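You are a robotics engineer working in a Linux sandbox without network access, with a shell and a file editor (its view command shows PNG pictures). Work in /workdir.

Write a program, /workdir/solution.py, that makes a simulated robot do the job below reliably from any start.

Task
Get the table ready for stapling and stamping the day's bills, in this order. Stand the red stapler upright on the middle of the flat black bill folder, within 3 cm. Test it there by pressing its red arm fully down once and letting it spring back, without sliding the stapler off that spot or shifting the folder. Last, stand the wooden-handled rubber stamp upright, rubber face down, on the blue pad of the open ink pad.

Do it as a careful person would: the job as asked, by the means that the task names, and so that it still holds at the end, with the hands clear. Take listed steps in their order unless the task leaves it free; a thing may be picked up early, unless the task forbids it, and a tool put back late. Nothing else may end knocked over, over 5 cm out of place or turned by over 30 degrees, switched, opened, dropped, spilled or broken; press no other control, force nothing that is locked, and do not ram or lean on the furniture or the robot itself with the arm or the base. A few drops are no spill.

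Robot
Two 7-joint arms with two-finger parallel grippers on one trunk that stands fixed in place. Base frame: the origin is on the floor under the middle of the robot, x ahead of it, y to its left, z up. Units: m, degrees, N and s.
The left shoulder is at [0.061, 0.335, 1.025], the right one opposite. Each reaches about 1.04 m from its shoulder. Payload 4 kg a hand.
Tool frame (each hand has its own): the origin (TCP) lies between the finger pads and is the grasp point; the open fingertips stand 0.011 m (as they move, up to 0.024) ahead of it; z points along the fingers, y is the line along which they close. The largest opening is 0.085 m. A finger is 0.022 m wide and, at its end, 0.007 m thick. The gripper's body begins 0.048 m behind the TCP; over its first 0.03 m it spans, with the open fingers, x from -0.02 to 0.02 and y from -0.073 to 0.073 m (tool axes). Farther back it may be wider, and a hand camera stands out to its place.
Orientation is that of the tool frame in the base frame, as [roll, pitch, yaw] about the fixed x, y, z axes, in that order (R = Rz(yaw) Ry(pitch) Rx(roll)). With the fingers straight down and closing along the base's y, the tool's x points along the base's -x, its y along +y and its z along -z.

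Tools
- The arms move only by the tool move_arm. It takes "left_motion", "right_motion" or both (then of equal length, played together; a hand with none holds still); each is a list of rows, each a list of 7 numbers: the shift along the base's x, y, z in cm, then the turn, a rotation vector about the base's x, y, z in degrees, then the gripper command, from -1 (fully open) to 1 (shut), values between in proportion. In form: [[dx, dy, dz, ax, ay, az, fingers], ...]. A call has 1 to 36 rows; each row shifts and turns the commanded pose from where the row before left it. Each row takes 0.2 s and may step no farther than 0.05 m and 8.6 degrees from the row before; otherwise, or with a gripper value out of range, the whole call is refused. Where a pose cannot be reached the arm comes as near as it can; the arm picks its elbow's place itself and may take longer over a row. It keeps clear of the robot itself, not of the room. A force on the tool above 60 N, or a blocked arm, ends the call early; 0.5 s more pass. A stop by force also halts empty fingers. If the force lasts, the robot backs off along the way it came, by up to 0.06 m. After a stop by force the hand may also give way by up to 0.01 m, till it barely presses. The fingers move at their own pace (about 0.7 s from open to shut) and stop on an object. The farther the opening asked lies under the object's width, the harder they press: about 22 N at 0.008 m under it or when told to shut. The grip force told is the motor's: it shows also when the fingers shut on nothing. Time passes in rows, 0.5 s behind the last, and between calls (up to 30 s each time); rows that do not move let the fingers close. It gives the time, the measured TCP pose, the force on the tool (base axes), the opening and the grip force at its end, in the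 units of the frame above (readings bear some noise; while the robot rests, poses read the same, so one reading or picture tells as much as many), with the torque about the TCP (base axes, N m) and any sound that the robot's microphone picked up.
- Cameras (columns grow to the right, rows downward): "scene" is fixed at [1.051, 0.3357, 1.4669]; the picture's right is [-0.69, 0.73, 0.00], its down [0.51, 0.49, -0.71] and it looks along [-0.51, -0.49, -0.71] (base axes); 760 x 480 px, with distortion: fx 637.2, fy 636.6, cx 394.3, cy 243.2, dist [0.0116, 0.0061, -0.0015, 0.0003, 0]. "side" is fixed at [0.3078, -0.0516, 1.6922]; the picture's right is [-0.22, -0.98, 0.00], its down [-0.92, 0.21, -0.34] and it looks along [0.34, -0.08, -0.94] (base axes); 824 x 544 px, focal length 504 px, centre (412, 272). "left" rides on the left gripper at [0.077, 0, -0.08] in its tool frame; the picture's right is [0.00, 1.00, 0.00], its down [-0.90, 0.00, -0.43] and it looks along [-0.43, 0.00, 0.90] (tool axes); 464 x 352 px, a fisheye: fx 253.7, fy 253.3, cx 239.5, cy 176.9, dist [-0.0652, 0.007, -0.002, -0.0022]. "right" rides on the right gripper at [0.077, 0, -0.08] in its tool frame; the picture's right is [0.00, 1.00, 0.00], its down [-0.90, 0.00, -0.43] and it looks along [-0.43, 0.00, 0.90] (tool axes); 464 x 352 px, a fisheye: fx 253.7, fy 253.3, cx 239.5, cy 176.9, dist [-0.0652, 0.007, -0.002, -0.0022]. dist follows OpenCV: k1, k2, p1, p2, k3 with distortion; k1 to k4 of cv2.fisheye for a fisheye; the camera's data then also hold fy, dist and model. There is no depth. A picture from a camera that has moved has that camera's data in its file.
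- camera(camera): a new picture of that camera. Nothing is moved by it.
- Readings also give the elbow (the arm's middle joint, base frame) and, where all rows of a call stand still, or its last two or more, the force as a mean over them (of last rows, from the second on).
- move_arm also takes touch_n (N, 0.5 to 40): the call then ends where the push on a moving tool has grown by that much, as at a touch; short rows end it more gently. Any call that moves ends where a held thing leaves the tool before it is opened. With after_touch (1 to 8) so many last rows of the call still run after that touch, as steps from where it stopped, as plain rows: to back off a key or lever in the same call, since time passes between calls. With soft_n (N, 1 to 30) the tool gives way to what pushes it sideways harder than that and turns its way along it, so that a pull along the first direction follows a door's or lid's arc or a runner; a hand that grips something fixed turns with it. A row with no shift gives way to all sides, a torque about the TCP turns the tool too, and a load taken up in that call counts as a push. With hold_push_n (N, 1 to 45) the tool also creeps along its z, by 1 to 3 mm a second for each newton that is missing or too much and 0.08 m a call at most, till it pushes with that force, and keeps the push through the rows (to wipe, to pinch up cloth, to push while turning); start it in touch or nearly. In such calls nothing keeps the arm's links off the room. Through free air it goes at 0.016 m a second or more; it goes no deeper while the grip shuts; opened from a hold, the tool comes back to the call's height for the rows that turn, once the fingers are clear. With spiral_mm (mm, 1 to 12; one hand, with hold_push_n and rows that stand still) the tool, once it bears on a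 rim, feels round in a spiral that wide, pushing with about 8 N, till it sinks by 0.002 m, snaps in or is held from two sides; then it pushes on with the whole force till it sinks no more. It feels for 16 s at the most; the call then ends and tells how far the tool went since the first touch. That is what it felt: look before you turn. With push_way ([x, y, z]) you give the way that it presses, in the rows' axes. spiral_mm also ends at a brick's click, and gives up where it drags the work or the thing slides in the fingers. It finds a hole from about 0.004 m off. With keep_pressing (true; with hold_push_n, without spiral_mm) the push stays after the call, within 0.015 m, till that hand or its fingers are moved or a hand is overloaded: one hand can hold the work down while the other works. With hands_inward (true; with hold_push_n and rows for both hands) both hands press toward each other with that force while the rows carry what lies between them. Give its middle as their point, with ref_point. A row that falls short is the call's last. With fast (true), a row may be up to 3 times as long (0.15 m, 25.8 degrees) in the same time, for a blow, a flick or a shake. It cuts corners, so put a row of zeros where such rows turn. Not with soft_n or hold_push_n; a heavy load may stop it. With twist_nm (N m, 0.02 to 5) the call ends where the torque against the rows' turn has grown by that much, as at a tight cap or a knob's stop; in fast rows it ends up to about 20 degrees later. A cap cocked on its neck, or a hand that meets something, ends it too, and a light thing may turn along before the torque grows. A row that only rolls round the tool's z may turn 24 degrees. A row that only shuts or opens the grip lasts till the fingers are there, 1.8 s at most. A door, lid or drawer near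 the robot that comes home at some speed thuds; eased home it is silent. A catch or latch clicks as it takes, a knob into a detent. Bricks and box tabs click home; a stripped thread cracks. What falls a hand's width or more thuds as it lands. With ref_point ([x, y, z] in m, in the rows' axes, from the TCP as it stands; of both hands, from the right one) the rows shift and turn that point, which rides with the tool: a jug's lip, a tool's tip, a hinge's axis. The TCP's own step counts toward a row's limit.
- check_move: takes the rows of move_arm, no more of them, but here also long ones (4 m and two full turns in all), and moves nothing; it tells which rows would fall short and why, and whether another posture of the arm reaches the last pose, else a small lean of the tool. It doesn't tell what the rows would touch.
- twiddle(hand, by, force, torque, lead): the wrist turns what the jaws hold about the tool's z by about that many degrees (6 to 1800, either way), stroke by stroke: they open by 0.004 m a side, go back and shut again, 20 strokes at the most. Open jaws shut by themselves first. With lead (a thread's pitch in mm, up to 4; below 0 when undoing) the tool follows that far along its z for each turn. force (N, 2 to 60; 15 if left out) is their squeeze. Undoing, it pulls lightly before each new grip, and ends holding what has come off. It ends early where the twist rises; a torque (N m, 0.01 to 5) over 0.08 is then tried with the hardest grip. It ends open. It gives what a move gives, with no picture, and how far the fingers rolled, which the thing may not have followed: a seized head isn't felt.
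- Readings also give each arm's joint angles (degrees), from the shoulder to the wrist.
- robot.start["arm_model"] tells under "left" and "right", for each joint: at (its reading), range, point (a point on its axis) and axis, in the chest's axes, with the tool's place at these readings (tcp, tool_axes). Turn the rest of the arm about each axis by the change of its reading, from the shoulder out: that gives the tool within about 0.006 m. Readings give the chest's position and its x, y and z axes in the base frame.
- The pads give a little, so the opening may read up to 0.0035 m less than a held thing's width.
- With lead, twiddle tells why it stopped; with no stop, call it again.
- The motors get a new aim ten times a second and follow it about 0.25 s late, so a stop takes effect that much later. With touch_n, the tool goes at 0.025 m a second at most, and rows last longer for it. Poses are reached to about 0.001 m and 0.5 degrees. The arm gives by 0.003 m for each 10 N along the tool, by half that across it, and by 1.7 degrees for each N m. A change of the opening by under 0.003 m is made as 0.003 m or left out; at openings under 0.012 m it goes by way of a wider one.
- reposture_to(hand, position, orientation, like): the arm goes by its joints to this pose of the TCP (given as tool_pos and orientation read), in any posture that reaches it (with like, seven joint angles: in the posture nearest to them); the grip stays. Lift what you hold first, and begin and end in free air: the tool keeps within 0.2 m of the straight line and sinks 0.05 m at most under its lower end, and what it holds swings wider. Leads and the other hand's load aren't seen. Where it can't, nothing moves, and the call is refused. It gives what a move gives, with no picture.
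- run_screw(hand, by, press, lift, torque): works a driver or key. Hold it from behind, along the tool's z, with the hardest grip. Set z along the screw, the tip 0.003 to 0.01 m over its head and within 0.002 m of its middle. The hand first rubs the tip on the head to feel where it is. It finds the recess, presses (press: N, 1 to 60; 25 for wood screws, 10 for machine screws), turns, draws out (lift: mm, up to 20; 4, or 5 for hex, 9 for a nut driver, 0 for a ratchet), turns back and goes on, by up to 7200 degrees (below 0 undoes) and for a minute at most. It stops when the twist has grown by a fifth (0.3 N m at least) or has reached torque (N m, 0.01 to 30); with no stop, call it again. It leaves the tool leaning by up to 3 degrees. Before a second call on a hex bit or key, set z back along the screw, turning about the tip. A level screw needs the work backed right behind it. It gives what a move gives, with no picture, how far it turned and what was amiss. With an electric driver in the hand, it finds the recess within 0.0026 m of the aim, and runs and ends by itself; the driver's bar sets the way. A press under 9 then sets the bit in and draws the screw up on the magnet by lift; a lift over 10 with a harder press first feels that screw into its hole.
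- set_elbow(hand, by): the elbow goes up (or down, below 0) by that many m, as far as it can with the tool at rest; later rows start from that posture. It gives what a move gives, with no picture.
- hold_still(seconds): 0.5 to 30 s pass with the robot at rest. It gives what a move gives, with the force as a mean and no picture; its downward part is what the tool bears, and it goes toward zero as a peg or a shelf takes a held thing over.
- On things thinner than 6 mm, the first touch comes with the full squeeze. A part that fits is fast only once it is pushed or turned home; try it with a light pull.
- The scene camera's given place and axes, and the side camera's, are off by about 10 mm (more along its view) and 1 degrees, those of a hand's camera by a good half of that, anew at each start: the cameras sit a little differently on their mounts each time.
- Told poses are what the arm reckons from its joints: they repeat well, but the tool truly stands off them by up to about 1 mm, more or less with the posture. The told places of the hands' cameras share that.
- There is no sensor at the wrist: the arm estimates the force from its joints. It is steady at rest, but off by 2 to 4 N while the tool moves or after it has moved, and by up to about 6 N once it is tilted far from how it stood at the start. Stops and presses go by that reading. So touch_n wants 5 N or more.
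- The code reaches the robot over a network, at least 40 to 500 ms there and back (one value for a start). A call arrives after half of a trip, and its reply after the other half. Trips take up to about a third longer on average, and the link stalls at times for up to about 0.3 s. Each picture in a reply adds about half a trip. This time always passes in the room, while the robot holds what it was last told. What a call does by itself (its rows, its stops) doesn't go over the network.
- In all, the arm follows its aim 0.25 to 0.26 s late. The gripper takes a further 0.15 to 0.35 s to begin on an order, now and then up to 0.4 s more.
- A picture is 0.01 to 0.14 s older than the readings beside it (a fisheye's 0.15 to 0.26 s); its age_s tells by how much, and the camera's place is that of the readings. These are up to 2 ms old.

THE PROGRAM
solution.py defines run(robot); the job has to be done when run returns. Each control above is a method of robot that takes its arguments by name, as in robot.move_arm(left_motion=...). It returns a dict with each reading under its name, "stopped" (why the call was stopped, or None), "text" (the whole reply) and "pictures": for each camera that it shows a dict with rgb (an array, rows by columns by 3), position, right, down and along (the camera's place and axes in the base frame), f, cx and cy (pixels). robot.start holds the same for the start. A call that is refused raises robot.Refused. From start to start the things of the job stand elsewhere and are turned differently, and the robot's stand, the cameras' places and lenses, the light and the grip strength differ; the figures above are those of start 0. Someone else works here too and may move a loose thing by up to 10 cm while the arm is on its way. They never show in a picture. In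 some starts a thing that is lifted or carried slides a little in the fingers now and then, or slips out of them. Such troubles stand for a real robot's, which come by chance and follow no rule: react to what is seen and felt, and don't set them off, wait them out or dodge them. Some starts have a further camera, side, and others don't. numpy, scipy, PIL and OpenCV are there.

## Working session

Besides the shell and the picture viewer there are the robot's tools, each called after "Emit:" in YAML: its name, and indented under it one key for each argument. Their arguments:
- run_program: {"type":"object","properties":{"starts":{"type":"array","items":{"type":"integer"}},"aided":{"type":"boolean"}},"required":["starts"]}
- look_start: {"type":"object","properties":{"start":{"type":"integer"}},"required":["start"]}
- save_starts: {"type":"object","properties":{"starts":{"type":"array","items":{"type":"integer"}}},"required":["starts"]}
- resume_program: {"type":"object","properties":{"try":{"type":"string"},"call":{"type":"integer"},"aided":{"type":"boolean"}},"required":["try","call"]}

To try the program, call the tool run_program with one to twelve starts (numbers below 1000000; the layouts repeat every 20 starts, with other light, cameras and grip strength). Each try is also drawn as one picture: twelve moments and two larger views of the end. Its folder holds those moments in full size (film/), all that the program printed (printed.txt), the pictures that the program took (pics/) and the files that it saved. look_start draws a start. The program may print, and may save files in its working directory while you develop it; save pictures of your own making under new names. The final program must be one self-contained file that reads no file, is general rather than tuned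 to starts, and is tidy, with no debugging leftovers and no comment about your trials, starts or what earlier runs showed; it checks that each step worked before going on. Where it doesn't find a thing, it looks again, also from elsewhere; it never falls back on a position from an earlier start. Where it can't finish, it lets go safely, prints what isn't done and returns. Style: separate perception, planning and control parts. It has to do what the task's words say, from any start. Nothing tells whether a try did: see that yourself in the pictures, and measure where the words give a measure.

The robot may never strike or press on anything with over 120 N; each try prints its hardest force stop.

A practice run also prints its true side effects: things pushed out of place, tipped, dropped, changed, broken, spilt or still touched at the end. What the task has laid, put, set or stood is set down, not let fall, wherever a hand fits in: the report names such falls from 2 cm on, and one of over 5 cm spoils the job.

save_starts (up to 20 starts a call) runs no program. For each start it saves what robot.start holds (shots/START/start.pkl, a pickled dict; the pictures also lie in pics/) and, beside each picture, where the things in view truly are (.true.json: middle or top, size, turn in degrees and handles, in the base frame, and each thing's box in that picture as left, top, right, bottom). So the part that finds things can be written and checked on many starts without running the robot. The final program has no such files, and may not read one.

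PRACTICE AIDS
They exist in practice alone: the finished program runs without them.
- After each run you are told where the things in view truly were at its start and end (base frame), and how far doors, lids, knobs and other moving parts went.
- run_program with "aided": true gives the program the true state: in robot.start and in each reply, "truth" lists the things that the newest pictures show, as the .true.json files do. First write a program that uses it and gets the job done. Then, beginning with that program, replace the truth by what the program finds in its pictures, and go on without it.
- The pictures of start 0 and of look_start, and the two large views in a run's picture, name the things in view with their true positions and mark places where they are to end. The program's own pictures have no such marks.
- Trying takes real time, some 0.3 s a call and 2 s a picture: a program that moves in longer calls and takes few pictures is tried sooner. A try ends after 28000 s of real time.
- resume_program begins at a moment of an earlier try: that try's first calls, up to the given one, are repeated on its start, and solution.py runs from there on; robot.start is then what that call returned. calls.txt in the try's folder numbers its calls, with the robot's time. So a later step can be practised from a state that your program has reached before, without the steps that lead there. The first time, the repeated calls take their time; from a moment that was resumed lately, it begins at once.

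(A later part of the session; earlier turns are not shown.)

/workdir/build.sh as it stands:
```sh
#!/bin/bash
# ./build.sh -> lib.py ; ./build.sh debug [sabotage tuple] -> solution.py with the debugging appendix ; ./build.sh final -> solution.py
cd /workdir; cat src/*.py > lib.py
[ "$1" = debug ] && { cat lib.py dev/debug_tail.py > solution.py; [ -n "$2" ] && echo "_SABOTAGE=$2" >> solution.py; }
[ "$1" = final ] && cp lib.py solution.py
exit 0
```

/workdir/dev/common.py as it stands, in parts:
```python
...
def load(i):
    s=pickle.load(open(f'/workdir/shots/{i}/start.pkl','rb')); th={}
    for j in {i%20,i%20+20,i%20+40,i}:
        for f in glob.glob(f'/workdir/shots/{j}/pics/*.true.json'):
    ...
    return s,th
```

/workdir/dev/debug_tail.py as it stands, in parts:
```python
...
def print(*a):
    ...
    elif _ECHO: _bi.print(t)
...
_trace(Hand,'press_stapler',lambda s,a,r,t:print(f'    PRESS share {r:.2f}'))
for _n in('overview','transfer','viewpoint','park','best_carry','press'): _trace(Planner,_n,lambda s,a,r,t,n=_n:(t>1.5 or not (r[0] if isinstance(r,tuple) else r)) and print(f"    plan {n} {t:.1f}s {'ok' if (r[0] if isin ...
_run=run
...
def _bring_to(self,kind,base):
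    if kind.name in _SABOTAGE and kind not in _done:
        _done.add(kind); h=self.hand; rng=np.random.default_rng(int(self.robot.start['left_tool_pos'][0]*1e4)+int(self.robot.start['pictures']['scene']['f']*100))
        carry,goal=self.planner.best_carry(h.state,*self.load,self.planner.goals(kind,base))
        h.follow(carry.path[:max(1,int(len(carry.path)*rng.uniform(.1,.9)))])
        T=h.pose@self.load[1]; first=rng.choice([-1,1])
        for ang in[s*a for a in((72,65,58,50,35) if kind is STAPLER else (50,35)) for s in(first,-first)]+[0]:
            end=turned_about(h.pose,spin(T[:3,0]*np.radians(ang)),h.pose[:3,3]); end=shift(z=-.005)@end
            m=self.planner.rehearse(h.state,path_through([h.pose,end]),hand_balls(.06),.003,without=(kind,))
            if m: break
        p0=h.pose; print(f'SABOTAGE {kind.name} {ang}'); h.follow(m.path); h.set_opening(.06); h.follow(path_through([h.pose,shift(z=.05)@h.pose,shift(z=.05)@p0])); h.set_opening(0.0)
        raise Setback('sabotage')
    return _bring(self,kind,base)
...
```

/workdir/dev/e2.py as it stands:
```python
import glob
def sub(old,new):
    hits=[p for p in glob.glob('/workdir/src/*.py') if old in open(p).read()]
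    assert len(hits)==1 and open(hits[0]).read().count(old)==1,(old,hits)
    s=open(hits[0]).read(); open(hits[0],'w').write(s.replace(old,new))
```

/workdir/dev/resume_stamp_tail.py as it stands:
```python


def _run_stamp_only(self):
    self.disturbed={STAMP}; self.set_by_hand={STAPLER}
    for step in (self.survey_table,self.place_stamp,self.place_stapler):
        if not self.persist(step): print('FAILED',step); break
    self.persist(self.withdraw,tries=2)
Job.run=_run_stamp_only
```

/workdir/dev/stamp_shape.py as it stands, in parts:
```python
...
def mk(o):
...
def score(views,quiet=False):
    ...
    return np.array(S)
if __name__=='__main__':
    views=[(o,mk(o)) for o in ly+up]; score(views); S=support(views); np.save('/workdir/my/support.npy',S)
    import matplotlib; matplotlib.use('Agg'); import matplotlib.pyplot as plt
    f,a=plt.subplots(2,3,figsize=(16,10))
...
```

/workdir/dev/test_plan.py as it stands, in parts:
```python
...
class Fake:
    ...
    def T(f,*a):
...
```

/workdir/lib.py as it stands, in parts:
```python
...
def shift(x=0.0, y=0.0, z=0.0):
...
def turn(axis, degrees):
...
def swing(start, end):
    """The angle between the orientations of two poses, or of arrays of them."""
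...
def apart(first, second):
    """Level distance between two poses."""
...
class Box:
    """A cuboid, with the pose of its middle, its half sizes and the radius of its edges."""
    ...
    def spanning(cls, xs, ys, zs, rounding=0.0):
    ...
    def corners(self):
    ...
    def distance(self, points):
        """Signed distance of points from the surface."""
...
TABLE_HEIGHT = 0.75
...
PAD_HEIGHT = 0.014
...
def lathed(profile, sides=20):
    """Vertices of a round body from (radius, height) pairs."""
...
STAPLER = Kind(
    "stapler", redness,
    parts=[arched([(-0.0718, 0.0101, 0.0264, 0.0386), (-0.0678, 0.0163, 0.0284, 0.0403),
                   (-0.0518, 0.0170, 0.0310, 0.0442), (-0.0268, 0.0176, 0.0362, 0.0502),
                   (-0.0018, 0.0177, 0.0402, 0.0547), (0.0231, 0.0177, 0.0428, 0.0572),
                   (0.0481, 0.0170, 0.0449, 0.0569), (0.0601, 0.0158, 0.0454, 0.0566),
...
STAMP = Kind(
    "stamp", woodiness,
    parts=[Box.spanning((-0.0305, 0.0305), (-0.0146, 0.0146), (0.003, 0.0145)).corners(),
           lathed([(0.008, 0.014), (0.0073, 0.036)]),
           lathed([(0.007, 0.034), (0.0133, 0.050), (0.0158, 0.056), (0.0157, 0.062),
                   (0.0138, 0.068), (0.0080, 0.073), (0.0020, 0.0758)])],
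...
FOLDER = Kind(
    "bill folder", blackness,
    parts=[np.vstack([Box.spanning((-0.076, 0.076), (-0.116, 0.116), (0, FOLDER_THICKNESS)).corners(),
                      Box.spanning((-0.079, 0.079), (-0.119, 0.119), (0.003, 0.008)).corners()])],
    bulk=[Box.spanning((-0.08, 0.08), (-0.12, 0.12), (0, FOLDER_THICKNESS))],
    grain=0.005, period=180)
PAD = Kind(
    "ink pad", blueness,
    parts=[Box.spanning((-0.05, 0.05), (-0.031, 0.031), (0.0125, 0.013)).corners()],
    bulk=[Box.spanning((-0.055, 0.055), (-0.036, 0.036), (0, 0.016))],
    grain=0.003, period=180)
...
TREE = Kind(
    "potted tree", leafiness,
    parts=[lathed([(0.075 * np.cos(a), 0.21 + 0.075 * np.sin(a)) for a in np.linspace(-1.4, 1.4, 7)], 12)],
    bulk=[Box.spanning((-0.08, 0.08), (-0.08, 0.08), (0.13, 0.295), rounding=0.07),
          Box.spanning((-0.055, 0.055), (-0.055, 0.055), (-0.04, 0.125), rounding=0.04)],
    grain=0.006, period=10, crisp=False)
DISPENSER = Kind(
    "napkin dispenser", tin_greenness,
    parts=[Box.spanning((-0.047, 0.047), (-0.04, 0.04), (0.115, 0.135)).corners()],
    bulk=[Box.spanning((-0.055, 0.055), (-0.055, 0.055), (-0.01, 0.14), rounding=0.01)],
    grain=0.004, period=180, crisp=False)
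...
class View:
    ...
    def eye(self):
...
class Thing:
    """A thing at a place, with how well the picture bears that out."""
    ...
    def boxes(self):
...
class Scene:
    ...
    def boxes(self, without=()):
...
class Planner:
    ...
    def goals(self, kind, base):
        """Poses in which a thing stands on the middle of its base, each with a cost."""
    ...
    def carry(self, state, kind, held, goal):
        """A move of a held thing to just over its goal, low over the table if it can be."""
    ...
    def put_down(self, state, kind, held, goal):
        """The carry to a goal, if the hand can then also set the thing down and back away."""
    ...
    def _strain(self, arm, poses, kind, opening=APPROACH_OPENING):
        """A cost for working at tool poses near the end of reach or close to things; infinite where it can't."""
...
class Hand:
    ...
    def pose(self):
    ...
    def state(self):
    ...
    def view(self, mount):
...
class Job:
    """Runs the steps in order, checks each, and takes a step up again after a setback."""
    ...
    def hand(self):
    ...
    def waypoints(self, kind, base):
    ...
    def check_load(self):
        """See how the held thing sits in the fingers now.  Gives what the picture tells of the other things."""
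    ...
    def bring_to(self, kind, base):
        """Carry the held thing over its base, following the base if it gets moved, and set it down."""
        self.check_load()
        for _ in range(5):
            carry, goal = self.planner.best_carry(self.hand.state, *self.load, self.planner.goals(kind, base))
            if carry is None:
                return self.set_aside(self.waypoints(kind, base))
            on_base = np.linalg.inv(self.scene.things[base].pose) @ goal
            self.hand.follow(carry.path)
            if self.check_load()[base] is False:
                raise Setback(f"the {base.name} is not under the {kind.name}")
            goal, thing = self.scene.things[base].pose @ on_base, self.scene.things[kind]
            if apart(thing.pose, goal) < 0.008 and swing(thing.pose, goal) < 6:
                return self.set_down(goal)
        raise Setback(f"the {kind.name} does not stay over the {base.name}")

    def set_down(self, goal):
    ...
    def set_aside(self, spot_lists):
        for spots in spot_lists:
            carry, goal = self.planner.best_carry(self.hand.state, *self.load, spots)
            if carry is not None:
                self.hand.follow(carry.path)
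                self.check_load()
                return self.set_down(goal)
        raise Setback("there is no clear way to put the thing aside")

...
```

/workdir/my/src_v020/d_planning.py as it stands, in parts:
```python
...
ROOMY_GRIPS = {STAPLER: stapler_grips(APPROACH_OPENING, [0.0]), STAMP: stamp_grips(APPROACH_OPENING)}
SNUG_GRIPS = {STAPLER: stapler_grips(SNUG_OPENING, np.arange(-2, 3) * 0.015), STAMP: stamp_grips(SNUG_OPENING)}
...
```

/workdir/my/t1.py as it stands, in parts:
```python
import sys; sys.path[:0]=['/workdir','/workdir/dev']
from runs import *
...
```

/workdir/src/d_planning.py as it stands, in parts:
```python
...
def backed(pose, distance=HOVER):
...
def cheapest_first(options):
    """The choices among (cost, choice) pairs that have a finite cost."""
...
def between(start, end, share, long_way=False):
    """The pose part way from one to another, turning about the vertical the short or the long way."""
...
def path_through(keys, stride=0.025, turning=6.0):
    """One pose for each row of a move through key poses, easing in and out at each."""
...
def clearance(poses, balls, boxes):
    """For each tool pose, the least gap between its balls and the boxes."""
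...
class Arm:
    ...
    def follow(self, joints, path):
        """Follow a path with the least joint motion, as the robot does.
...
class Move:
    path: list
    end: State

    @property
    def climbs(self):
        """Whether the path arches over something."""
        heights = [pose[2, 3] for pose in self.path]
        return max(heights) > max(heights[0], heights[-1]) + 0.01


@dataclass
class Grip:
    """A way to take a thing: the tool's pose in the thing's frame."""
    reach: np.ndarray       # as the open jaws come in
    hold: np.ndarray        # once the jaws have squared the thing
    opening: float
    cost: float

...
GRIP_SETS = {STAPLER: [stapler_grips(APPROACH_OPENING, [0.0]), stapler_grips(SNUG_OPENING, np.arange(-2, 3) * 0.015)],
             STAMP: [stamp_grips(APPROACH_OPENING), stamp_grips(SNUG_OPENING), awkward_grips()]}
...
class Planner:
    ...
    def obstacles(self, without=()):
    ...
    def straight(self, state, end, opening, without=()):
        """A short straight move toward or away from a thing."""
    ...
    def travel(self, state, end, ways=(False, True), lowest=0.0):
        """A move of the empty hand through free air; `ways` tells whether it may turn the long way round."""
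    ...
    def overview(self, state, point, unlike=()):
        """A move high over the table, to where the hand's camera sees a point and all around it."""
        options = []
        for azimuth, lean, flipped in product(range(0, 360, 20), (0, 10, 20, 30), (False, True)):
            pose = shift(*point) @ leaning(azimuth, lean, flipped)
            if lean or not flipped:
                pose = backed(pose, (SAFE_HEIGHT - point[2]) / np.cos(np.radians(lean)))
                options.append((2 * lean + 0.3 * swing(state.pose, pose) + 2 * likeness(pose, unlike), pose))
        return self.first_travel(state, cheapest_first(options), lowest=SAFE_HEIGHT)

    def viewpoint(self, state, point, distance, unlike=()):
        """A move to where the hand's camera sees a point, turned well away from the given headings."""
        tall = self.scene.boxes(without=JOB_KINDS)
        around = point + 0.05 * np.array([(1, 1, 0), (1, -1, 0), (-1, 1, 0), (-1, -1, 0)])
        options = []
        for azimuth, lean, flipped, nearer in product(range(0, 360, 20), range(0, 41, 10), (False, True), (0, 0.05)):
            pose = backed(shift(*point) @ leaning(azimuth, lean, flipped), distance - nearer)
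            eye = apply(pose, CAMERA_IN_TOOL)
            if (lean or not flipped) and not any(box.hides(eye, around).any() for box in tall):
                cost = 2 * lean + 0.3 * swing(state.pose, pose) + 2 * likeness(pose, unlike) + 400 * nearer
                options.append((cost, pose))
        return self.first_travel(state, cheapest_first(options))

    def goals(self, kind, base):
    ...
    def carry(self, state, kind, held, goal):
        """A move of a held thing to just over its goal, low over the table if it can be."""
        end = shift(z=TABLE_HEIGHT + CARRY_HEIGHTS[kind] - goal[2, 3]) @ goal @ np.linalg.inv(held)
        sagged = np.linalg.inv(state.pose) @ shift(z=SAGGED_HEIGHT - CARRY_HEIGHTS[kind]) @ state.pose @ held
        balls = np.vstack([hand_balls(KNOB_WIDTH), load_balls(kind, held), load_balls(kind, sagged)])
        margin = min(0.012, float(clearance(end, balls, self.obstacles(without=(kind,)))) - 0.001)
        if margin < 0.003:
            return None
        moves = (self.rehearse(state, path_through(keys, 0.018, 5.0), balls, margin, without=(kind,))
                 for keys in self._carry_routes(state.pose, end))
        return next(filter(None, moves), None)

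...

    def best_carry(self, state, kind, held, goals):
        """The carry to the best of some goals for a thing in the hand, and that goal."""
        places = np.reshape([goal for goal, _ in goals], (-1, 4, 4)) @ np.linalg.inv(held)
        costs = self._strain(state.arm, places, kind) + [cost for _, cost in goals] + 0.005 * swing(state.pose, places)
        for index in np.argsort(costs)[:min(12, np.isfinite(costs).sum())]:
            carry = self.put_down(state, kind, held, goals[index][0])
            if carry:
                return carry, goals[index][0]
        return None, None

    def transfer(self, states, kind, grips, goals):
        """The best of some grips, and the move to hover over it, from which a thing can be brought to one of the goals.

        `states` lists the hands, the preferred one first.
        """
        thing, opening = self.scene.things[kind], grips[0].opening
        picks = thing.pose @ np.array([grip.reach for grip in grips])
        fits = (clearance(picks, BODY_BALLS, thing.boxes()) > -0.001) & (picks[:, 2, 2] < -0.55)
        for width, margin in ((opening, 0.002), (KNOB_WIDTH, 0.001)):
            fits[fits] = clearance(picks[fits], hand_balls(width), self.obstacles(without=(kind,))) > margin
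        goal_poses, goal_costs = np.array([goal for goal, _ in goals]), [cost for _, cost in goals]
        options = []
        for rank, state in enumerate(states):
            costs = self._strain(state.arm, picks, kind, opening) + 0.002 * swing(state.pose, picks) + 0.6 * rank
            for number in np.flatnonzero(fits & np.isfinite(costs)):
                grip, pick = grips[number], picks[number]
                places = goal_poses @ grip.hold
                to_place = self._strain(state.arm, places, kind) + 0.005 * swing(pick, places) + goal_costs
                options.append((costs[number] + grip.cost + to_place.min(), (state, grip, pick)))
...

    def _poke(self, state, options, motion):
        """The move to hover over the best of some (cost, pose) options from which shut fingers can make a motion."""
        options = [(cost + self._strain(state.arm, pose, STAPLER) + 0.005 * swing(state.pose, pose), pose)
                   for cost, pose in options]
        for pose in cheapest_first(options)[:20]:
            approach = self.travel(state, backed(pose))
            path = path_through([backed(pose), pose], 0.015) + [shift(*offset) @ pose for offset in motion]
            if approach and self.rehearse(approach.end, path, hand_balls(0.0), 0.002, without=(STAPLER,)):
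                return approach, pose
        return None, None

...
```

```bash
cd /workdir && export OMP_NUM_THREADS=1 OPENBLAS_NUM_THREADS=1 && python - <<'EOF'
s=open('dev/stamp_shape.py').read()
s=s[:s.index("    import matplotlib")]+'''    report(S)
'''
s=s.replace("if __name__",'''def report(S):
    for l in(0,1):
        s=S[S[:,1]==l]; p,n,o=s[:,2:5],s[:,5:8],s[:,8]*1e3; blk=(p[:,2]<.0185)&(np.hypot(p[:,0],p[:,1])>.012)
        print('lying' if l else 'upright')
        for z in np.arange(.014,.08,.005):
            m=~blk&(p[:,2]>=z)&(p[:,2]<z+.005)
            if m.sum()>20: print(f'  handle z {z:.3f} n{m.sum()} off',np.percentile(o[m],[25,50,75]).round(1),'nz',np.median(n[m,2]).round(2))
        for ax in(0,1):
            ang=np.degrees(np.arctan2(n[:,2],np.abs(n[:,ax])))
            for a in range(-90,90,15):
                m=blk&(np.abs(n[:,1-ax])<.2)&(ang>=a)&(ang<a+15)
                if m.sum()>20: print(f'  block {"xy"[ax]} elev {a} n{m.sum()} off',np.percentile(o[m],[25,50,75]).round(1))
if __name__''')
open('dev/stamp_shape.py','w').write(s)
EOF
time python dev/stamp_shape.py
```

```text
 upright 191 fit [0.59 0.68 0.74 0.8 ] err mm [1.5 2.2 3.5] axial 0.0
 lying 72 fit [0.52 0.6  0.63 0.68] err mm [1.9 2.6 4.1] axial 1.2
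upright
  handle z 0.024 n50 off [-0.4  0.3  1.2] nz 0.04
  handle z 0.029 n82 off [-0.5  0.1  0.7] nz 0.04
  handle z 0.034 n80 off [-0.6 -0.2  0.3] nz -0.36
  handle z 0.039 n196 off [-1.2 -0.4  0.4] nz -0.36
  handle z 0.044 n231 off [-1.1 -0.4  0.6] nz -0.36
  handle z 0.049 n259 off [-0.9 -0.2  0.6] nz -0.37
  handle z 0.054 n888 off [-1.2 -0.5  0.4] nz -0.1
  handle z 0.059 n1437 off [-0.9 -0.2  0.4] nz 0.15
  handle z 0.064 n1547 off [-0.3  0.3  1. ] nz 0.42
  handle z 0.069 n325 off [0.  0.6 1.5] nz 0.76
  handle z 0.074 n50 off [0.4 0.7 1.3] nz 0.91
  block x elev -60 n33 off [0.1 0.2 1.2]
  block x elev -45 n123 off [-0.4  0.4  0.9]
  block x elev -30 n415 off [-0.3  0.4  1.2]
  block x elev -15 n599 off [-0.5  0.3  1.2]
  block x elev 0 n1316 off [-0.5  0.3  1.2]
  block x elev 15 n362 off [-0.5  0.2  1. ]
  block x elev 30 n294 off [-0.4  0.5  1.4]
  block x elev 45 n71 off [0.2 1.  1.8]
  block y elev -45 n51 off [-0.8 -0.2  0.6]
  block y elev -30 n99 off [-1.5 -0.6  0.3]
  block y elev -15 n268 off [-1.2 -0.2  0.4]
  block y elev 0 n1171 off [-0.3  0.6  1.3]
  block y elev 15 n742 off [-0.3  0.6  1.4]
  block y elev 30 n396 off [-0.4  0.5  1.2]
  block y elev 45 n159 off [0.2 1.1 2.1]
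  block y elev 60 n41 off [-0.2  0.8  1.6]
lying
  handle z 0.014 n38 off [-2.9  0.6  1.8] nz 0.04
  handle z 0.019 n120 off [1.7 2.  2.4] nz 0.02
  handle z 0.024 n159 off [1.  1.7 2. ] nz 0.04
  handle z 0.029 n181 off [0.9 1.4 1.8] nz 0.03
  handle z 0.034 n171 off [0.9 1.6 2. ] nz -0.36
  handle z 0.039 n214 off [0.5 1.3 1.7] nz -0.36
  handle z 0.044 n160 off [-0.3  1.   1.7] nz -0.36
  handle z 0.049 n212 off [0.4 1.3 2. ] nz -0.36
  handle z 0.054 n333 off [-0.5  1.   1.7] nz -0.11
  handle z 0.059 n356 off [-0.7  0.2  1.6] nz 0.13
  handle z 0.064 n473 off [-0.   0.5  1. ] nz 0.45
  handle z 0.069 n273 off [-0.4  0.4  1. ] nz 0.74
  handle z 0.074 n192 off [0.  1.4 2. ] nz 0.9
  block x elev -90 n47 off [-0.7  0.2  0.6]
  block x elev -75 n29 off [-0.1  0.9  2.2]
  block x elev -45 n53 off [0.2 0.7 1.2]
  block x elev -30 n59 off [-1.3 -0.3  0.3]
  block x elev -15 n240 off [-0.5  0.2  0.9]
  block x elev 0 n471 off [-0.9 -0.4  0.8]
  block x elev 15 n515 off [-0.3  0.4  1. ]
  block x elev 30 n75 off [-0.2 -0.2  0.1]
  block x elev 45 n29 off [-0.   0.2  0.4]
  block x elev 75 n130 off [0.9 2.2 2.9]
  block y elev -90 n71 off [-0.4  0.6  1.3]
  block y elev -75 n39 off [-0.3  0.8  2.1]
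  block y elev 15 n57 off [-2.1 -1.3  0. ]
  block y elev 30 n119 off [-1.5 -1.  -0.7]
  block y elev 45 n41 off [1.4 2.2 2.6]
  block y elev 60 n169 off [0.2 1.2 1.8]
  block y elev 75 n440 off [1.5 2.9 3.3]
real	0m18.264s
user	0m16.420s
sys	0m1.083s
```

```bash
cd /workdir && export OMP_NUM_THREADS=1 OPENBLAS_NUM_THREADS=1 && cat > my/t2.py <<'EOF'
import sys; sys.path[:0]=['/workdir','/workdir/dev']
from stamp_shape import *
views=[(o,mk(o)) for o in ly+up]
def setp(x=.0305,y=.0146,zt=.0145,bx=.0285,by=.0128,zb=.0175,n0=.008,n1=.0073,k=0.,tip=0.):
    STAMP.parts=[np.vstack([Box.spanning((-x,x),(-y,y),(.003,zt)).corners(),Box.spanning((-bx,bx),(-by,by),(.003,zb)).corners()]),
      lathed([(n0,zb-.0005),(n1,.036)]),
      lathed([(n1-.0003,.034),(.0133+k,.050),(.0158+k,.056),(.0157+k,.062),(.0138+k+tip/4,.068),(.008+tip/2,.073+tip/2),(.002,.0758+tip)])]
for kw in [dict(),dict(tip=.0015),dict(tip=.0015,n0=.009,n1=.0082),dict(tip=.0015,n0=.009,n1=.0082,zt=.014,bx=.0275,by=.012,x=.0308,y=.015),dict(tip=.002,n0=.0095,n1=.0085,k=.0003,zb=.018,x=.0308,y=.015),dict(tip=.002,n0=.0095,n1=.0085,zb=.018,zt=.013,x=.0308,y=.0152,bx=.028,by=.012)]:
    setp(**kw); print(kw); score(views)
EOF
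python my/t2.py
```

```text
{}
 upright 191 fit [0.59 0.68 0.73 0.79] err mm [1.5 2.  3.4] axial 0.0
 lying 72 fit [0.51 0.62 0.66 0.7 ] err mm [1.2 1.8 3.9] axial 0.3
{'tip': 0.0015}
 upright 191 fit [0.6  0.68 0.73 0.79] err mm [1.4 1.9 3.1] axial 0.0
 lying 72 fit [0.5  0.62 0.66 0.7 ] err mm [1.1 1.6 3.5] axial -0.1
{'tip': 0.0015, 'n0': 0.009, 'n1': 0.0082}
 upright 191 fit [0.58 0.68 0.73 0.79] err mm [1.4 1.9 3.1] axial 0.0
 lying 72 fit [0.53 0.62 0.7  0.74] err mm [0.9 1.5 3.2] axial -0.1
{'tip': 0.0015, 'n0': 0.009, 'n1': 0.0082, 'zt': 0.014, 'bx': 0.0275, 'by': 0.012, 'x': 0.0308, 'y': 0.015}
 upright 191 fit [0.57 0.67 0.74 0.79] err mm [1.4 2.  3.1] axial 0.0
 lying 72 fit [0.52 0.62 0.69 0.74] err mm [0.9 1.5 3.3] axial 0.1
{'tip': 0.002, 'n0': 0.0095, 'n1': 0.0085, 'k': 0.0003, 'zb': 0.018, 'x': 0.0308, 'y': 0.015}
 upright 191 fit [0.55 0.66 0.73 0.77] err mm [1.4 2.  3. ] axial 0.0
 lying 72 fit [0.51 0.62 0.67 0.77] err mm [0.9 1.6 3.9] axial -0.5
{'tip': 0.002, 'n0': 0.0095, 'n1': 0.0085, 'zb': 0.018, 'zt': 0.013, 'x': 0.0308, 'y': 0.0152, 'bx': 0.028, 'by': 0.012}
 upright 191 fit [0.56 0.67 0.73 0.78] err mm [1.4 2.  3.2] axial 0.0
 lying 72 fit [0.51 0.61 0.69 0.72] err mm [1.  1.4 2.3] axial -0.4
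```

```bash
cd /workdir && export OMP_NUM_THREADS=1 OPENBLAS_NUM_THREADS=1 && python - <<'EOF'
import sys; sys.path[:0]=['dev']
from e2 import sub
sub('''    parts=[Box.spanning((-0.0305, 0.0305), (-0.0146, 0.0146), (0.003, 0.0145)).corners(),
           lathed([(0.008, 0.014), (0.0073, 0.036)]),
           lathed([(0.007, 0.034), (0.0133, 0.050), (0.0158, 0.056), (0.0157, 0.062),
                   (0.0138, 0.068), (0.0080, 0.073), (0.0020, 0.0758)])],''',
'''    parts=[np.vstack([Box.spanning((-0.0305, 0.0305), (-0.0146, 0.0146), (0.003, 0.0145)).corners(),
                      Box.spanning((-0.0285, 0.0285), (-0.0128, 0.0128), (0.003, 0.0175)).corners()]),
           lathed([(0.009, 0.017), (0.0082, 0.036)]),
           lathed([(0.0079, 0.034), (0.0133, 0.050), (0.0158, 0.056), (0.0157, 0.062),
                   (0.0142, 0.068), (0.0087, 0.0737), (0.0020, 0.0773)])],''')
sub('''(loose.fit > 0.35 and apart(loose.pose, thing.pose) < 0.005)''','''(loose.fit > 0.35 and apart(loose.pose, thing.pose) < 0.01)''')
sub('''within a few millimetres of where it was last seen''','''within a centimetre of where it was last seen''')
sub('''        known.views.append(view)
''','''        known.views = [older for older in known.views if np.linalg.norm(older.eye - view.eye) > 0.02] + [view]
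''')
sub('''                lowest = min(box.corners()[:, 2].min() for box in way.boxes()) - TABLE_HEIGHT
                if way.fit > max(best.fit + 0.1, 0.6) and -0.006 < lowest < PAD_HEIGHT + 0.004:
                    best = way
        return best.pose
''','''                if way.fit > max(best.fit + 0.1, 0.6) and self._could_rest(way):
                    best = way
        return best.pose

    def _could_rest(self, thing):
        """Whether a thing reaches down to the table, or to a flat thing under it, and no deeper."""
        corners = np.concatenate([box.corners() for box in thing.boxes()])
        propped = any(box.distance(corners).min() < 0.008 for box in self.boxes(without=(thing.kind,)))
        return -0.006 < corners[:, 2].min() - TABLE_HEIGHT < 0.005 + PAD_HEIGHT * propped
''')
EOF
./build.sh; cat > my/t3.py <<'EOF'
import sys,time; sys.path[:0]=['/workdir','/workdir/dev']
from runs import *
import lib
L=pickle.load(open('/workdir/runs/021_start111/log.pkl','rb'))
class Fake:
    def __init__(s,st): s.start=st
j=Job(Fake(L[0][2])); S=j.scene; P=j.planner
def add(k,x,y,z,h,rest=np.eye(4)):
    t=S.things[k]=Thing(k,shift(x,y,z)@turn('z',h)@rest,fit=1); S._surveyed.append(t.pose[:3,3].copy()); k.crisp and S._placings.append(t)
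add(TREE,.618,-.368,.75,0); add(DISPENSER,.569,-.244,.75,170); add(STAPLER,.425,-.06,.762,93); add(FOLDER,.427,-.063,.75,4); add(PAD,.77,-.139,.75,81); add(STAMP,.536,-.087,.766,33,turn('x',90))
if len(sys.argv)>1: S._surveyed+=[np.array([x,y,.75]) for x in(.63,.67) for y in(-.04,.1)]
S._toward_lid=np.array([-5.,.7,0])
h=j.hand; h.reading=L[26][2]; T=shift(.536,-.086,.814)@turn('z',37)@turn('x',89); held=np.linalg.inv(h.pose)@T; S.things[STAMP]=Thing(STAMP,T)
print(np.degrees(h.state.joints).round(),np.degrees(h.arm.limits).round().tolist())
lists=list(j.waypoints(STAMP,PAD)); goals=lists[1]; print(len(lists[0]),len(goals))
places=np.array([g for g,_ in goals])@np.linalg.inv(held); st=P._strain(h.arm,places,STAMP); sw=swing(h.pose,places); costs=st+[c for _,c in goals]+.005*sw
for i in np.argsort(costs)[:30]:
    g=goals[i][0]; t=time.time(); c=P.carry(h.state,STAMP,held,g); t1=time.time()-t; pd=c and P.put_down(h.state,STAMP,held,g)
    print(np.round(g[:2,3],3),'knob dir',round(np.degrees(np.arctan2(g[1,2],g[0,2]))),'side',np.sign(g[2,1]),f'cost {costs[i]:.2f} spot {goals[i][1]:.2f} strain {st[i]:.2f} swing {sw[i]:.0f}',bool(c),bool(pd),f'{t1:.1f}s')
EOF
python my/t3.py
```

```text
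[  56.   50.   31.   88.  -67.   34. -110.] [[-170.0, 170.0], [-121.0, 121.0], [-170.0, 170.0], [7.0, 140.0], [-170.0, 170.0], [-112.0, 112.0], [-170.0, 170.0]]
120 240
[ 0.573 -0.012] knob dir 0 side 1.0 cost 1.14 spot 0.85 strain 0.03 swing 53 True False 0.1s
[ 0.577 -0.027] knob dir 30 side 1.0 cost 1.20 spot 0.78 strain 0.00 swing 83 False False 1.6s
[ 0.602 -0.027] knob dir 30 side 1.0 cost 1.24 spot 0.82 strain 0.00 swing 83 False False 1.6s
[ 0.577 -0.052] knob dir 30 side 1.0 cost 1.28 spot 0.72 strain 0.15 swing 83 False False 1.4s
[ 0.563 -0.013] knob dir 60 side 1.0 cost 1.38 spot 0.82 strain 0.00 swing 113 False False 1.4s
[ 0.602 -0.052] knob dir 30 side 1.0 cost 1.50 spot 0.93 strain 0.15 swing 83 False False 1.5s
[ 0.588 -0.038] knob dir 60 side 1.0 cost 1.70 spot 0.60 strain 0.53 swing 113 False False 1.7s
[ 0.563 -0.038] knob dir 60 side 1.0 cost 1.74 spot 0.78 strain 0.40 swing 113 False False 1.5s
[ 0.588 -0.012] knob dir -60 side 1.0 cost 1.83 spot 1.79 strain 0.00 swing 7 True True 0.0s
[ 0.627 -0.052] knob dir 30 side 1.0 cost 1.84 spot 1.40 strain 0.03 swing 83 False False 1.4s
[ 0.552 -0.002] knob dir 30 side 1.0 cost 1.89 spot 0.96 strain 0.51 swing 83 False False 1.4s
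[ 0.552 -0.027] knob dir 30 side 1.0 cost 1.89 spot 0.92 strain 0.55 swing 83 False False 1.5s
[ 0.552 -0.052] knob dir 30 side 1.0 cost 1.90 spot 0.89 strain 0.59 swing 83 False False 1.5s
[ 0.552 -0.077] knob dir 30 side 1.0 cost 1.91 spot 0.86 strain 0.63 swing 83 False False 1.5s
[ 0.548 -0.012] knob dir 0 side 1.0 cost 1.95 spot 0.91 strain 0.77 swing 53 True False 0.0s
[ 0.573 -0.037] knob dir 0 side 1.0 cost 1.97 spot 1.64 strain 0.07 swing 53 False False 1.4s
[ 0.577 -0.022] knob dir -30 side 1.0 cost 2.03 spot 1.92 strain 0.00 swing 23 True True 0.0s
[ 0.613 -0.038] knob dir 60 side 1.0 cost 2.07 spot 0.78 strain 0.72 swing 113 False False 1.6s
[ 0.623 -0.037] knob dir 0 side 1.0 cost 2.14 spot 1.87 strain 0.00 swing 53 False False 1.1s
[ 0.598 -0.037] knob dir 0 side 1.0 cost 2.15 spot 1.89 strain 0.00 swing 53 False False 1.2s
[ 0.577 -0.047] knob dir -30 side 1.0 cost 2.16 spot 2.04 strain 0.00 swing 23 True True 0.0s
[0.552 0.003] knob dir -30 side 1.0 cost 2.21 spot 1.87 strain 0.23 swing 23 True True 0.0s
[ 0.552 -0.022] knob dir -30 side 1.0 cost 2.26 spot 1.83 strain 0.31 swing 23 True True 0.1s
[ 0.552 -0.047] knob dir -30 side 1.0 cost 2.27 spot 1.81 strain 0.35 swing 23 True True 0.0s
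[ 0.552 -0.072] knob dir -30 side 1.0 cost 2.30 spot 1.79 strain 0.39 swing 23 True True 0.0s
[ 0.578 -0.017] knob dir 90 side 1.0 cost 2.33 spot 0.39 strain 1.22 swing 143 False False 1.3s
[ 0.577 -0.077] knob dir 30 side 1.0 cost 2.36 spot 1.12 strain 0.83 swing 83 False False 1.5s
[ 0.593 -0.012] knob dir -120 side 1.0 cost 2.37 spot 2.04 strain 0.00 swing 67 True True 0.1s
[ 0.563 -0.063] knob dir 60 side 1.0 cost 2.38 spot 0.75 strain 1.07 swing 113 False False 1.6s
[ 0.548 -0.037] knob dir 0 side 1.0 cost 2.45 spot 1.37 strain 0.81 swing 53 False False 1.2s
```

```bash
cd /workdir && export OMP_NUM_THREADS=1 OPENBLAS_NUM_THREADS=1 && cat dev/test_plan.py dev/test_moved.py dev/test_routes.py | cut -c1-220
```

```text
import sys,time; sys.path[:0]=['.','dev']
from test_detect import *
class Fake:
    def __init__(s,st): s.start=st
def fmt(T): 
    return f"az{np.degrees(np.arctan2(T[1,2],T[0,2])):.0f} lean{np.degrees(np.arccos(-T[2,2].clip(-1,1))):.0f} hd{heading(T):.0f}"
def one(i):
    s,th=load(i); j=Job(Fake(s)); P=j.planner; o=f'{i}:'
    for k in KINDS:
        if NAME[k] in th: j.scene.things[k]=Thing(k,truth(th,k),fit=1); j.scene._surveyed.append(truth(th,k)[:3,3]); k.crisp and j.scene._placings.append(j.scene.things[k])
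    st={h.side:h.state for h in j.hands}; order=['left','right']
    def T(f,*a):
        nonlocal o
        t=time.time(); r=f(*a); o+=f' {f.__name__}({time.time()-t:.1f})'; return r
    for kind,base in((STAPLER,FOLDER),(STAMP,PAD)):
        o+='\n   '
        g,ap=T(P.transfer,[st[h] for h in order],kind,ROOMY_GRIPS[kind],P.goals(kind,base))
        if g is None: o+=' NOGRIP'; continue
        side=ap.end.arm.side; order.sort(key=lambda h:h!=side); o+=f' {side}'
        m=T(P.park,st[order[1]])
        if m: st[order[1]]=m.end
        else: o+=' NOPARK'
        hs=[]
        for k,d,u in((base,.24,0),(kind,.24,0),(kind,.18,1)):
            m=T(P.viewpoint,st[side],j.scene.things[k].pose[:3,3],d,hs[-1:] if u else [])
            if m: st[side]=m.end; hs.append(heading(m.end.pose)); o+=f'[{len(m.path)}]'
            else: o+=' NOVIEW'
        g,ap=T(P.transfer,[st[h] for h in order],kind,ROOMY_GRIPS[kind],P.goals(kind,base))
        if g is None: o+=' NOGRIP2'; continue
        if ap.end.arm.side!=side: o+=' SWITCH'; side=ap.end.arm.side
        pick=j.scene.things[kind].pose@g.reach; o+=f'[{len(ap.path)}] {fmt(pick)} c{g.cost:.2f} slack{ap.end.arm.slack(pick):.3f}'
        d=P.straight(ap.end,pick,APPROACH_OPENING,(kind,)); held=np.linalg.inv(g.hold); l=P.lift(d.end,kind,held)
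        c,goal=T(P.best_carry,l.end,kind,held,P.goals(kind,base)); place=goal@g.hold
        o+=f'[{len(c.path)}] zmax{max(p[2,3] for p in c.path)-l.end.pose[2,3]:.3f} {fmt(place)} slack{ap.end.arm.slack(place):.3f}'
        a=P.straight(c.end,place,APPROACH_OPENING,(kind,)); b=P.straight(a.end,backed(place),APPROACH_OPENING,(kind,))
        st[side]=b.end; j.scene.things[kind]=Thing(kind,goal)
        if kind is STAPLER:
            m,t=T(P.press,st[side])
            if m: st[side]=m.end; o+=f'[{len(m.path)}] {fmt(t)}'
            else: o+=' NOPRESS'
    m=T(P.park,st[order[0]]); o+=' NOPARK' if not m else ''
    return o
if __name__=='__main__':
    for o in Pool(2).imap(one,range(int(sys.argv[1]),int(sys.argv[2]))): print(o)
"""Planner on layouts with the stapler (or stamp) moved at random."""
import sys,time; sys.path[:0]=['.','dev']
from test_detect import *
class Fake:
    def __init__(s,st): s.start=st
KIND={'stapler':(STAPLER,FOLDER),'stamp':(STAMP,PAD)}[sys.argv[4] if len(sys.argv)>4 else 'stapler']
TIGHT=len(sys.argv)>5
def cases(i,N):
    s,th=load(i); j=Job(Fake(s)); P=j.planner; kind,base=KIND
    for k in KINDS:
        if NAME[k] in th: j.scene.things[k]=Thing(k,truth(th,k),fit=1); j.scene._surveyed.append(truth(th,k)[:3,3]); k.crisp and j.scene._placings.append(j.scene.things[k])
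    if kind is STAMP: j.scene.things[STAPLER]=Thing(STAPLER,P.goals(STAPLER,FOLDER)[6][0])
    st=[P.park(h.state).end for h in j.hands]
    T0=j.scene.things[kind].pose; rng=np.random.default_rng(i); foot=load_balls(kind,np.eye(4)); n=tries=0
    while n<N:
        d=rng.uniform(.03,.1); a=rng.uniform(0,2*np.pi); T=slid(T0,np.r_[d*np.cos(a),d*np.sin(a),np.radians(rng.uniform(-30,30))])
        gap=clearance(T,foot,j.scene.boxes(without=(kind,)))
        tries+=1
        if tries>3000: return
        if gap<.008 or (TIGHT and clearance(T,foot,j.scene.boxes(without=(kind,FOLDER,PAD)))>.03): continue
        n+=1; j.scene.things[kind]=Thing(kind,T); yield j,st,T,gap
def one(i):
    out=[]; kind,base=KIND
    for n,(j,st,T,gap) in enumerate(cases(i,int(sys.argv[3]))):
        P=j.planner; t=time.time(); how='FAIL'
        for h,(goals,grips) in zip(('direct','snug','via','snugvia'),product((P.goals,j.waypoints),(ROOMY_GRIPS,SNUG_GRIPS))):
            g,ap=P.transfer(st,kind,grips[kind],goals(kind,base))
            if g: how=h; break
        near=min((clearance(T,load_balls(kind,np.eye(4)),t_.boxes()),k.name) for k,t_ in j.scene.things.items() if k is not kind)
        out.append((how,g.cost if g else 9,f"{i}.{n} {how} ({T[0,3]:.3f},{T[1,3]:.3f}) h{heading(T):.0f} near {near[1]} {near[0]:.3f} cost {g and round(g.cost,2)} {g and ap.end.arm.side} {time.time()-t:.0f}s",time.time()
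    return out
if __name__=='__main__':
    R=sum(Pool(2).map(one,range(int(sys.argv[1]),int(sys.argv[2])),1),[])
    for how,c,o,t in R:
        if how!='direct' or c>1.5 or t>10: print(o)
    print(len(R),sum(r[0]=='FAIL' for r in R),'fail; mean time',np.mean([r[3] for r in R]))
"""How often the stapler is carried over something, with noise on the layouts and with the stapler moved."""
import sys,time; sys.path[:0]=['.','dev']
from test_detect import *
class Fake:
    def __init__(s,st): s.start=st
def cases(i,N):
    s,th=load(i); rng=np.random.default_rng(i); n=0; st=None
    while n<N:
        j=Job(Fake(s)); P=j.planner
        for k in KINDS:
            if NAME[k] in th:
                T=slid(truth(th,k),np.r_[rng.normal(0,.002 if k.crisp else .007,2),0]); j.scene.things[k]=Thing(k,T,fit=1); j.scene._surveyed.append(T[:3,3]); k.crisp and j.scene._placings.append(j.scene.things[k])
        st=st or [P.park(h.state).end for h in j.hands]
        if n%2:
            d=rng.uniform(.03,.1); a=rng.uniform(0,2*np.pi); T=slid(j.scene.things[STAPLER].pose,np.r_[d*np.cos(a),d*np.sin(a),np.radians(rng.uniform(-30,30))])
            if clearance(T,load_balls(STAPLER,np.eye(4)),j.scene.boxes(without=(STAPLER,)))<.008: continue
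            j.scene.things[STAPLER]=Thing(STAPLER,T,fit=1); j.scene._placings.append(j.scene.things[STAPLER])
        n+=1; yield j,st
def plan(j,st):
    P=j.planner
    for grips in GRIP_SETS[STAPLER]:
        g,ap=P.transfer(st,STAPLER,grips,P.goals(STAPLER,FOLDER))
        if g: break
    else: return None
    held=np.linalg.inv(g.hold); d=P.straight(ap.end,j.scene.things[STAPLER].pose@g.reach,g.opening,(STAPLER,)); l=P.lift(d.end,STAPLER,held)
    c,goal=P.best_carry(l.end,STAPLER,held,P.goals(STAPLER,FOLDER)); return l,held,c,goal
def one(i):
    out=[]
    for n,(j,st) in enumerate(cases(i,int(sys.argv[2]))):
        t=time.time(); r=plan(j,st)
        out.append('FAIL' if r is None else f"{100*(max(p[2,3] for p in r[2].path)-r[0].end.pose[2,3]):.0f}[{len(r[2].path)}]{time.time()-t:.0f}s")
    return f'{i}: '+' '.join(out)
if __name__=='__main__':
    for o in Pool(2).imap(one,eval(sys.argv[1])): print(o)
```

```bash
cd /workdir && export OMP_NUM_THREADS=1 OPENBLAS_NUM_THREADS=1 && mkdir -p my/src_v021 && cp src/*.py my/src_v021/ && (time python dev/test_routes.py "range(20)" 4 > my/routes_before.txt) 2>&1 | grep real; cat my/routes_before.txt
```

```text
real	1m28.169s
0: 0[16]1s 0[14]1s 0[16]1s 0[12]1s
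1: 0[30]1s 0[20]1s 0[30]2s 0[14]1s
2: 0[15]1s 0[12]1s 0[15]1s 0[13]1s
3: 0[13]1s 0[13]1s 0[13]1s 0[14]1s
4: 0[15]1s 0[12]1s 0[15]1s 0[18]1s
5: 0[15]1s 0[12]1s 0[15]1s 0[14]1s
6: 0[57]4s 7[28]18s 0[57]4s 12[34]51s
7: 0[30]2s 0[29]2s 0[30]2s 0[29]2s
8: 0[15]1s 0[16]1s 0[15]1s 0[11]1s
9: 0[20]1s 0[17]1s 0[20]1s 0[24]1s
10: 0[15]1s 0[15]1s 0[15]1s 0[11]1s
11: 0[44]3s 0[45]13s 0[44]2s 0[16]1s
12: 0[15]1s 0[13]1s 0[15]1s 0[16]1s
13: 0[15]1s 0[13]1s 0[15]1s 0[14]1s
14: 0[15]0s 0[18]0s 0[15]0s 0[15]0s
15: 0[15]2s 0[12]2s 0[15]2s 0[16]2s
16: 0[15]1s 0[13]1s 0[15]1s 0[12]1s
17: 0[15]1s 0[13]1s 0[15]1s 0[15]1s
18: 0[16]1s 0[20]1s 0[16]1s 0[15]1s
19: 0[15]1s 0[10]1s 0[15]1s 0[12]1s
```

```bash
cd /workdir && export OMP_NUM_THREADS=1 OPENBLAS_NUM_THREADS=1 && python - <<'EOF'
import sys; sys.path[:0]=['dev']
from e2 import sub
sub('''    end: State

    @property
    def climbs(self):
        """Whether the path arches over something."""
        heights = [pose[2, 3] for pose in self.path]
        return max(heights) > max(heights[0], heights[-1]) + 0.01
''','''    end: State

    @property
    def climbs(self):
        """Whether the path arches over something."""
        heights = [pose[2, 3] for pose in self.path]
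        return max(heights) > max(heights[0], heights[-1]) + 0.01


@dataclass
class Delivery:
    """A carry to just over the pose in which a held thing is to be set down."""
    carry: Move
    goal: np.ndarray
    cost: float
''')
sub('''        margin = min(0.012, float(clearance(end, balls, self.obstacles(without=(kind,)))) - 0.001)
        if margin < 0.003:
            return None
''','''        margin = min(0.012, float(clearance(end, balls, self.obstacles(without=(kind,)))) - 0.001)
        turns = ([state.pose, between(state.pose, end, 0.5, long_way), end] for long_way in (False, True))
        if margin < 0.003 or not any(state.arm.follow(state.joints, path_through(keys)) for keys in turns):
            return None
''')
sub('''    def best_carry(self, state, kind, held, goals):
        """The carry to the best of some goals for a thing in the hand, and that goal."""
        places = np.reshape([goal for goal, _ in goals], (-1, 4, 4)) @ np.linalg.inv(held)
        costs = self._strain(state.arm, places, kind) + [cost for _, cost in goals] + 0.005 * swing(state.pose, places)
        for index in np.argsort(costs)[:min(12, np.isfinite(costs).sum())]:
            carry = self.put_down(state, kind, held, goals[index][0])
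            if carry:
                return carry, goals[index][0]
        return None, None
''','''    def _goal_costs(self, arm, start, kind, held, goals):
        """The cost of bringing a thing, held at the tool pose `start`, to each of some (pose, cost) goals."""
        places = np.reshape([goal for goal, _ in goals], (-1, 4, 4)) @ np.linalg.inv(held)
        return self._strain(arm, places, kind) + 0.005 * swing(start, places) + [cost for _, cost in goals]

    def delivery(self, state, kind, held, goals):
        """The delivery of a thing in the hand to the best of some goals that it can be brought to."""
        costs = self._goal_costs(state.arm, state.pose, kind, held, goals)
        for index in np.argsort(costs)[:min(24, np.isfinite(costs).sum())]:
            carry = self.put_down(state, kind, held, goals[index][0])
            if carry:
                return Delivery(carry, goals[index][0], costs[index] + 3.0 * carry.climbs)
        return None
''')
old=open('src/d_planning.py').read()
a=old.index("        goal_poses, goal_costs = np.array"); b=old.index("    def _poke(")
new='''        options = []
        for rank, state in enumerate(states):
            costs = self._strain(state.arm, picks, kind, opening) + 0.002 * swing(state.pose, picks) + 0.6 * rank
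            for number in np.flatnonzero(fits & np.isfinite(costs)):
                grip, pick, cost = grips[number], picks[number], costs[number] + grips[number].cost
                at_best = cost + self._goal_costs(state.arm, pick, kind, np.linalg.inv(grip.hold), goals).min()
                options.append((at_best, (at_best, cost, state, grip, pick)))
        rehearsed = []
        for at_best, cost, state, grip, pick in cheapest_first(options)[:40]:
            if len(rehearsed) == 8 or any(total < at_best + 0.5 for total, _ in rehearsed):
                break
            held = np.linalg.inv(grip.hold)
            approach = self.travel(state, backed(pick))
            descend = approach and self.straight(approach.end, pick, opening, without=(kind,))
            lift = descend and self.lift(descend.end, kind, held)
            delivery = lift and self.delivery(lift.end, kind, held, goals)
            if delivery:
                rehearsed.append((cost + delivery.cost, (grip, approach)))
        return cheapest_first(rehearsed)[0] if rehearsed else (None, None)

'''
open('src/d_planning.py','w').write(old[:a]+new+old[b:])
sub('''            carry, goal = self.planner.best_carry(self.hand.state, *self.load, self.planner.goals(kind, base))
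            if carry is None:
                return self.set_aside(self.waypoints(kind, base))
            on_base = np.linalg.inv(self.scene.things[base].pose) @ goal
            self.hand.follow(carry.path)
''','''            delivery = self.planner.delivery(self.hand.state, *self.load, self.planner.goals(kind, base))
            if delivery is None:
                return self.set_aside(self.waypoints(kind, base))
            on_base = np.linalg.inv(self.scene.things[base].pose) @ delivery.goal
            self.hand.follow(delivery.carry.path)
''')
sub('''            carry, goal = self.planner.best_carry(self.hand.state, *self.load, spots)
            if carry is not None:
                self.hand.follow(carry.path)
                self.check_load()
                return self.set_down(goal)
''','''            delivery = self.planner.delivery(self.hand.state, *self.load, spots)
            if delivery is not None:
                self.hand.follow(delivery.carry.path)
                self.check_load()
                return self.set_down(delivery.goal)
''')
import re
for f in ['dev/test_fallen.py','dev/test_routes.py','dev/test_plan.py','dev/debug_tail.py']:
    s=open(f).read()
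    s=s.replace("P.best_carry(","best_carry(P,").replace("T(P.best_carry,","T(best_carry,P,").replace("self.planner.best_carry(","(lambda d:(d.carry,d.goal))(self.planner.delivery(").replace("self.planner.goals(kind,base))\n        h.follow","self.planner.goals(kind,base)))\n        h.follow").replace("'best_carry'","'delivery'").replace("ROOMY_GRIPS[kind]","GRIP_SETS[kind][0]")
    if 'test_' in f: s=s.replace("class Fake:","def best_carry(P,*a):\n    d=P.delivery(*a); return (d.carry,d.goal) if d else (None,None)\nclass Fake:",1)
    open(f,'w').write(s)
s=open('dev/test_moved.py').read()
s=s.replace('''for h,(goals,grips) in zip(('direct','snug','via','snugvia'),product((P.goals,j.waypoints),(ROOMY_GRIPS,SNUG_GRIPS))):
            g,ap=P.transfer(st,kind,grips[kind],goals(kind,base))''','''for h,(goals,grips) in zip(('direct','snug','via','snugvia'),((go,gr) for go in chain([P.goals(kind,base)],j.waypoints(kind,base)) for gr in GRIP_SETS[kind][:2])):
            g,ap=P.transfer(st,kind,grips,goals)''')
open('dev/test_moved.py','w').write(s)
EOF
grep -n "delivery" dev/debug_tail.py | cut -c1-200; ./build.sh; time python dev/test_routes.py "range(20)" 4
```

```text
49:for _n in('overview','transfer','viewpoint','park','delivery','press'): _trace(Planner,_n,lambda s,a,r,t,n=_n:(t>1.5 or not (r[0] if isinstance(r,tuple) else r)) and print(f"    plan {n} {t:.1f}s {
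68:        carry,goal=(lambda d:(d.carry,d.goal))(self.planner.delivery(h.state,*self.load,self.planner.goals(kind,base)))
0: 0[16]1s 0[14]1s 0[16]1s 0[12]1s
1: 0[30]1s 0[20]1s 0[30]2s 0[14]1s
2: 0[15]1s 0[12]1s 0[15]1s 0[13]1s
3: 0[13]1s 0[13]1s 0[13]1s 0[14]1s
4: 0[15]1s 0[12]1s 0[15]1s 0[18]1s
5: 0[15]1s 0[12]1s 0[15]1s 0[14]1s
6: 0[57]4s 7[28]18s 0[57]4s 12[34]38s
7: 0[30]2s 0[29]2s 0[30]2s 0[29]2s
8: 0[15]1s 0[16]1s 0[15]1s 0[11]1s
9: 0[20]1s 0[17]1s 0[20]1s 0[24]1s
10: 0[15]1s 0[15]1s 0[15]1s 0[11]1s
11: 0[44]3s 0[45]15s 0[44]3s 0[16]1s
12: 0[15]1s 0[13]1s 0[15]1s 0[16]1s
13: 0[15]1s 0[13]1s 0[15]1s 0[14]1s
14: 0[15]0s 0[18]0s 0[15]0s 0[15]0s
15: 0[15]2s 0[12]2s 0[15]2s 0[16]2s
16: 0[15]1s 0[13]1s 0[15]1s 0[12]1s
17: 0[15]1s 0[13]1s 0[15]1s 0[15]1s
18: 0[16]1s 0[20]1s 0[16]1s 0[15]1s
19: 0[15]1s 0[10]1s 0[15]1s 0[12]1s
real	1m26.387s
user	2m44.838s
sys	0m0.984s
```

```bash
cd /workdir && export OMP_NUM_THREADS=1 OPENBLAS_NUM_THREADS=1 && ./build.sh debug && cat dev/resume_stamp_tail.py >> solution.py && python -c "import solution" && time timeout 570 python dev/test_fallen.py 0 20 6
```

```text
0.0 FAIL knob(0.958,-0.073) points -60 near ink pad 0.023 1s
4.2 FAIL knob(0.745,-0.135) points -90 near ink pad 0.034 1s
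14.0 FAIL knob(0.869,-0.010) points -102 near ink pad 0.033 1s
14.1 FAIL knob(1.018,-0.066) points -37 near ink pad 0.060 1s
14.2 FAIL knob(0.896,-0.017) points -36 near ink pad 0.033 1s
14.3 stood stood done knob(0.861,0.044) points 145 near ink pad 0.084 69s
15.2 stood done knob(0.804,-0.008) points 173 near ink pad 0.052 82s
15.4 stood done knob(0.750,0.016) points -120 near ink pad 0.067 47s
16.2 FAIL knob(0.861,-0.057) points -18 near ink pad 0.021 1s
Counter({'done': 73, 'laid done': 24, 'stood done': 14, 'FAIL': 6, 'laid stood done': 2, 'stood stood done': 1}) mean time 5.31299564242363
real	5m25.790s
user	10m31.341s
sys	0m2.436s
```

Emit:
resume_program:
  try: "020_start111"
  call: 94
  aided: true

```text
start 111: the program ran to its end; ended at 433 s after 110 calls; force stops 0; side effects: none; picture: runs/022_start111/film.png
truly, at the start (base frame, m): stapler middle [0.65, 0.029, 0.766], turned -90.0 degrees; bill folder middle [0.425, -0.061, 0.756], turned -176.0 degrees; stapler arm middle [0.65, 0.027, 0.791], turned to -0.0 degrees (shut 0.0, open 9.0); rubber stamp middle [0.579, -0.033, 0.789], turned 34.0 degrees; ink pad top [0.77, -0.138, 0.764], turned 82.0 degrees; napkin dispenser middle [0.575, -0.246, 0.817], turned 166.0 degrees; small potted tree middle [0.615, -0.366, 0.892], turned 180.0 degrees; ink pad middle [0.734, -0.133, 0.758], turned 82.0 degrees
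truly, at the end (base frame, m): stapler middle [0.424, -0.06, 0.778], turned -86.0 degrees; bill folder middle [0.426, -0.063, 0.756], turned -176.0 degrees; stapler arm middle [0.425, -0.062, 0.803], turned to -0.0 degrees (shut 0.0, open 9.0); rubber stamp middle [0.77, -0.139, 0.803], turned 83.0 degrees; ink pad top [0.77, -0.138, 0.764], turned 82.0 degrees; small potted tree middle [0.615, -0.366, 0.892], turned 180.0 degrees; napkin dispenser middle [0.575, -0.246, 0.817], turned 166.0 degrees
truly, parts that move: stapler arm turns from 0 (shut) to 9 (open) degrees: -0 at the start, -0 to -0 on the way, -0 at the end
Setback: the stamp does not stand well on the ink pad yet.
Setback: the stamp does not stand well on the ink pad yet.
```

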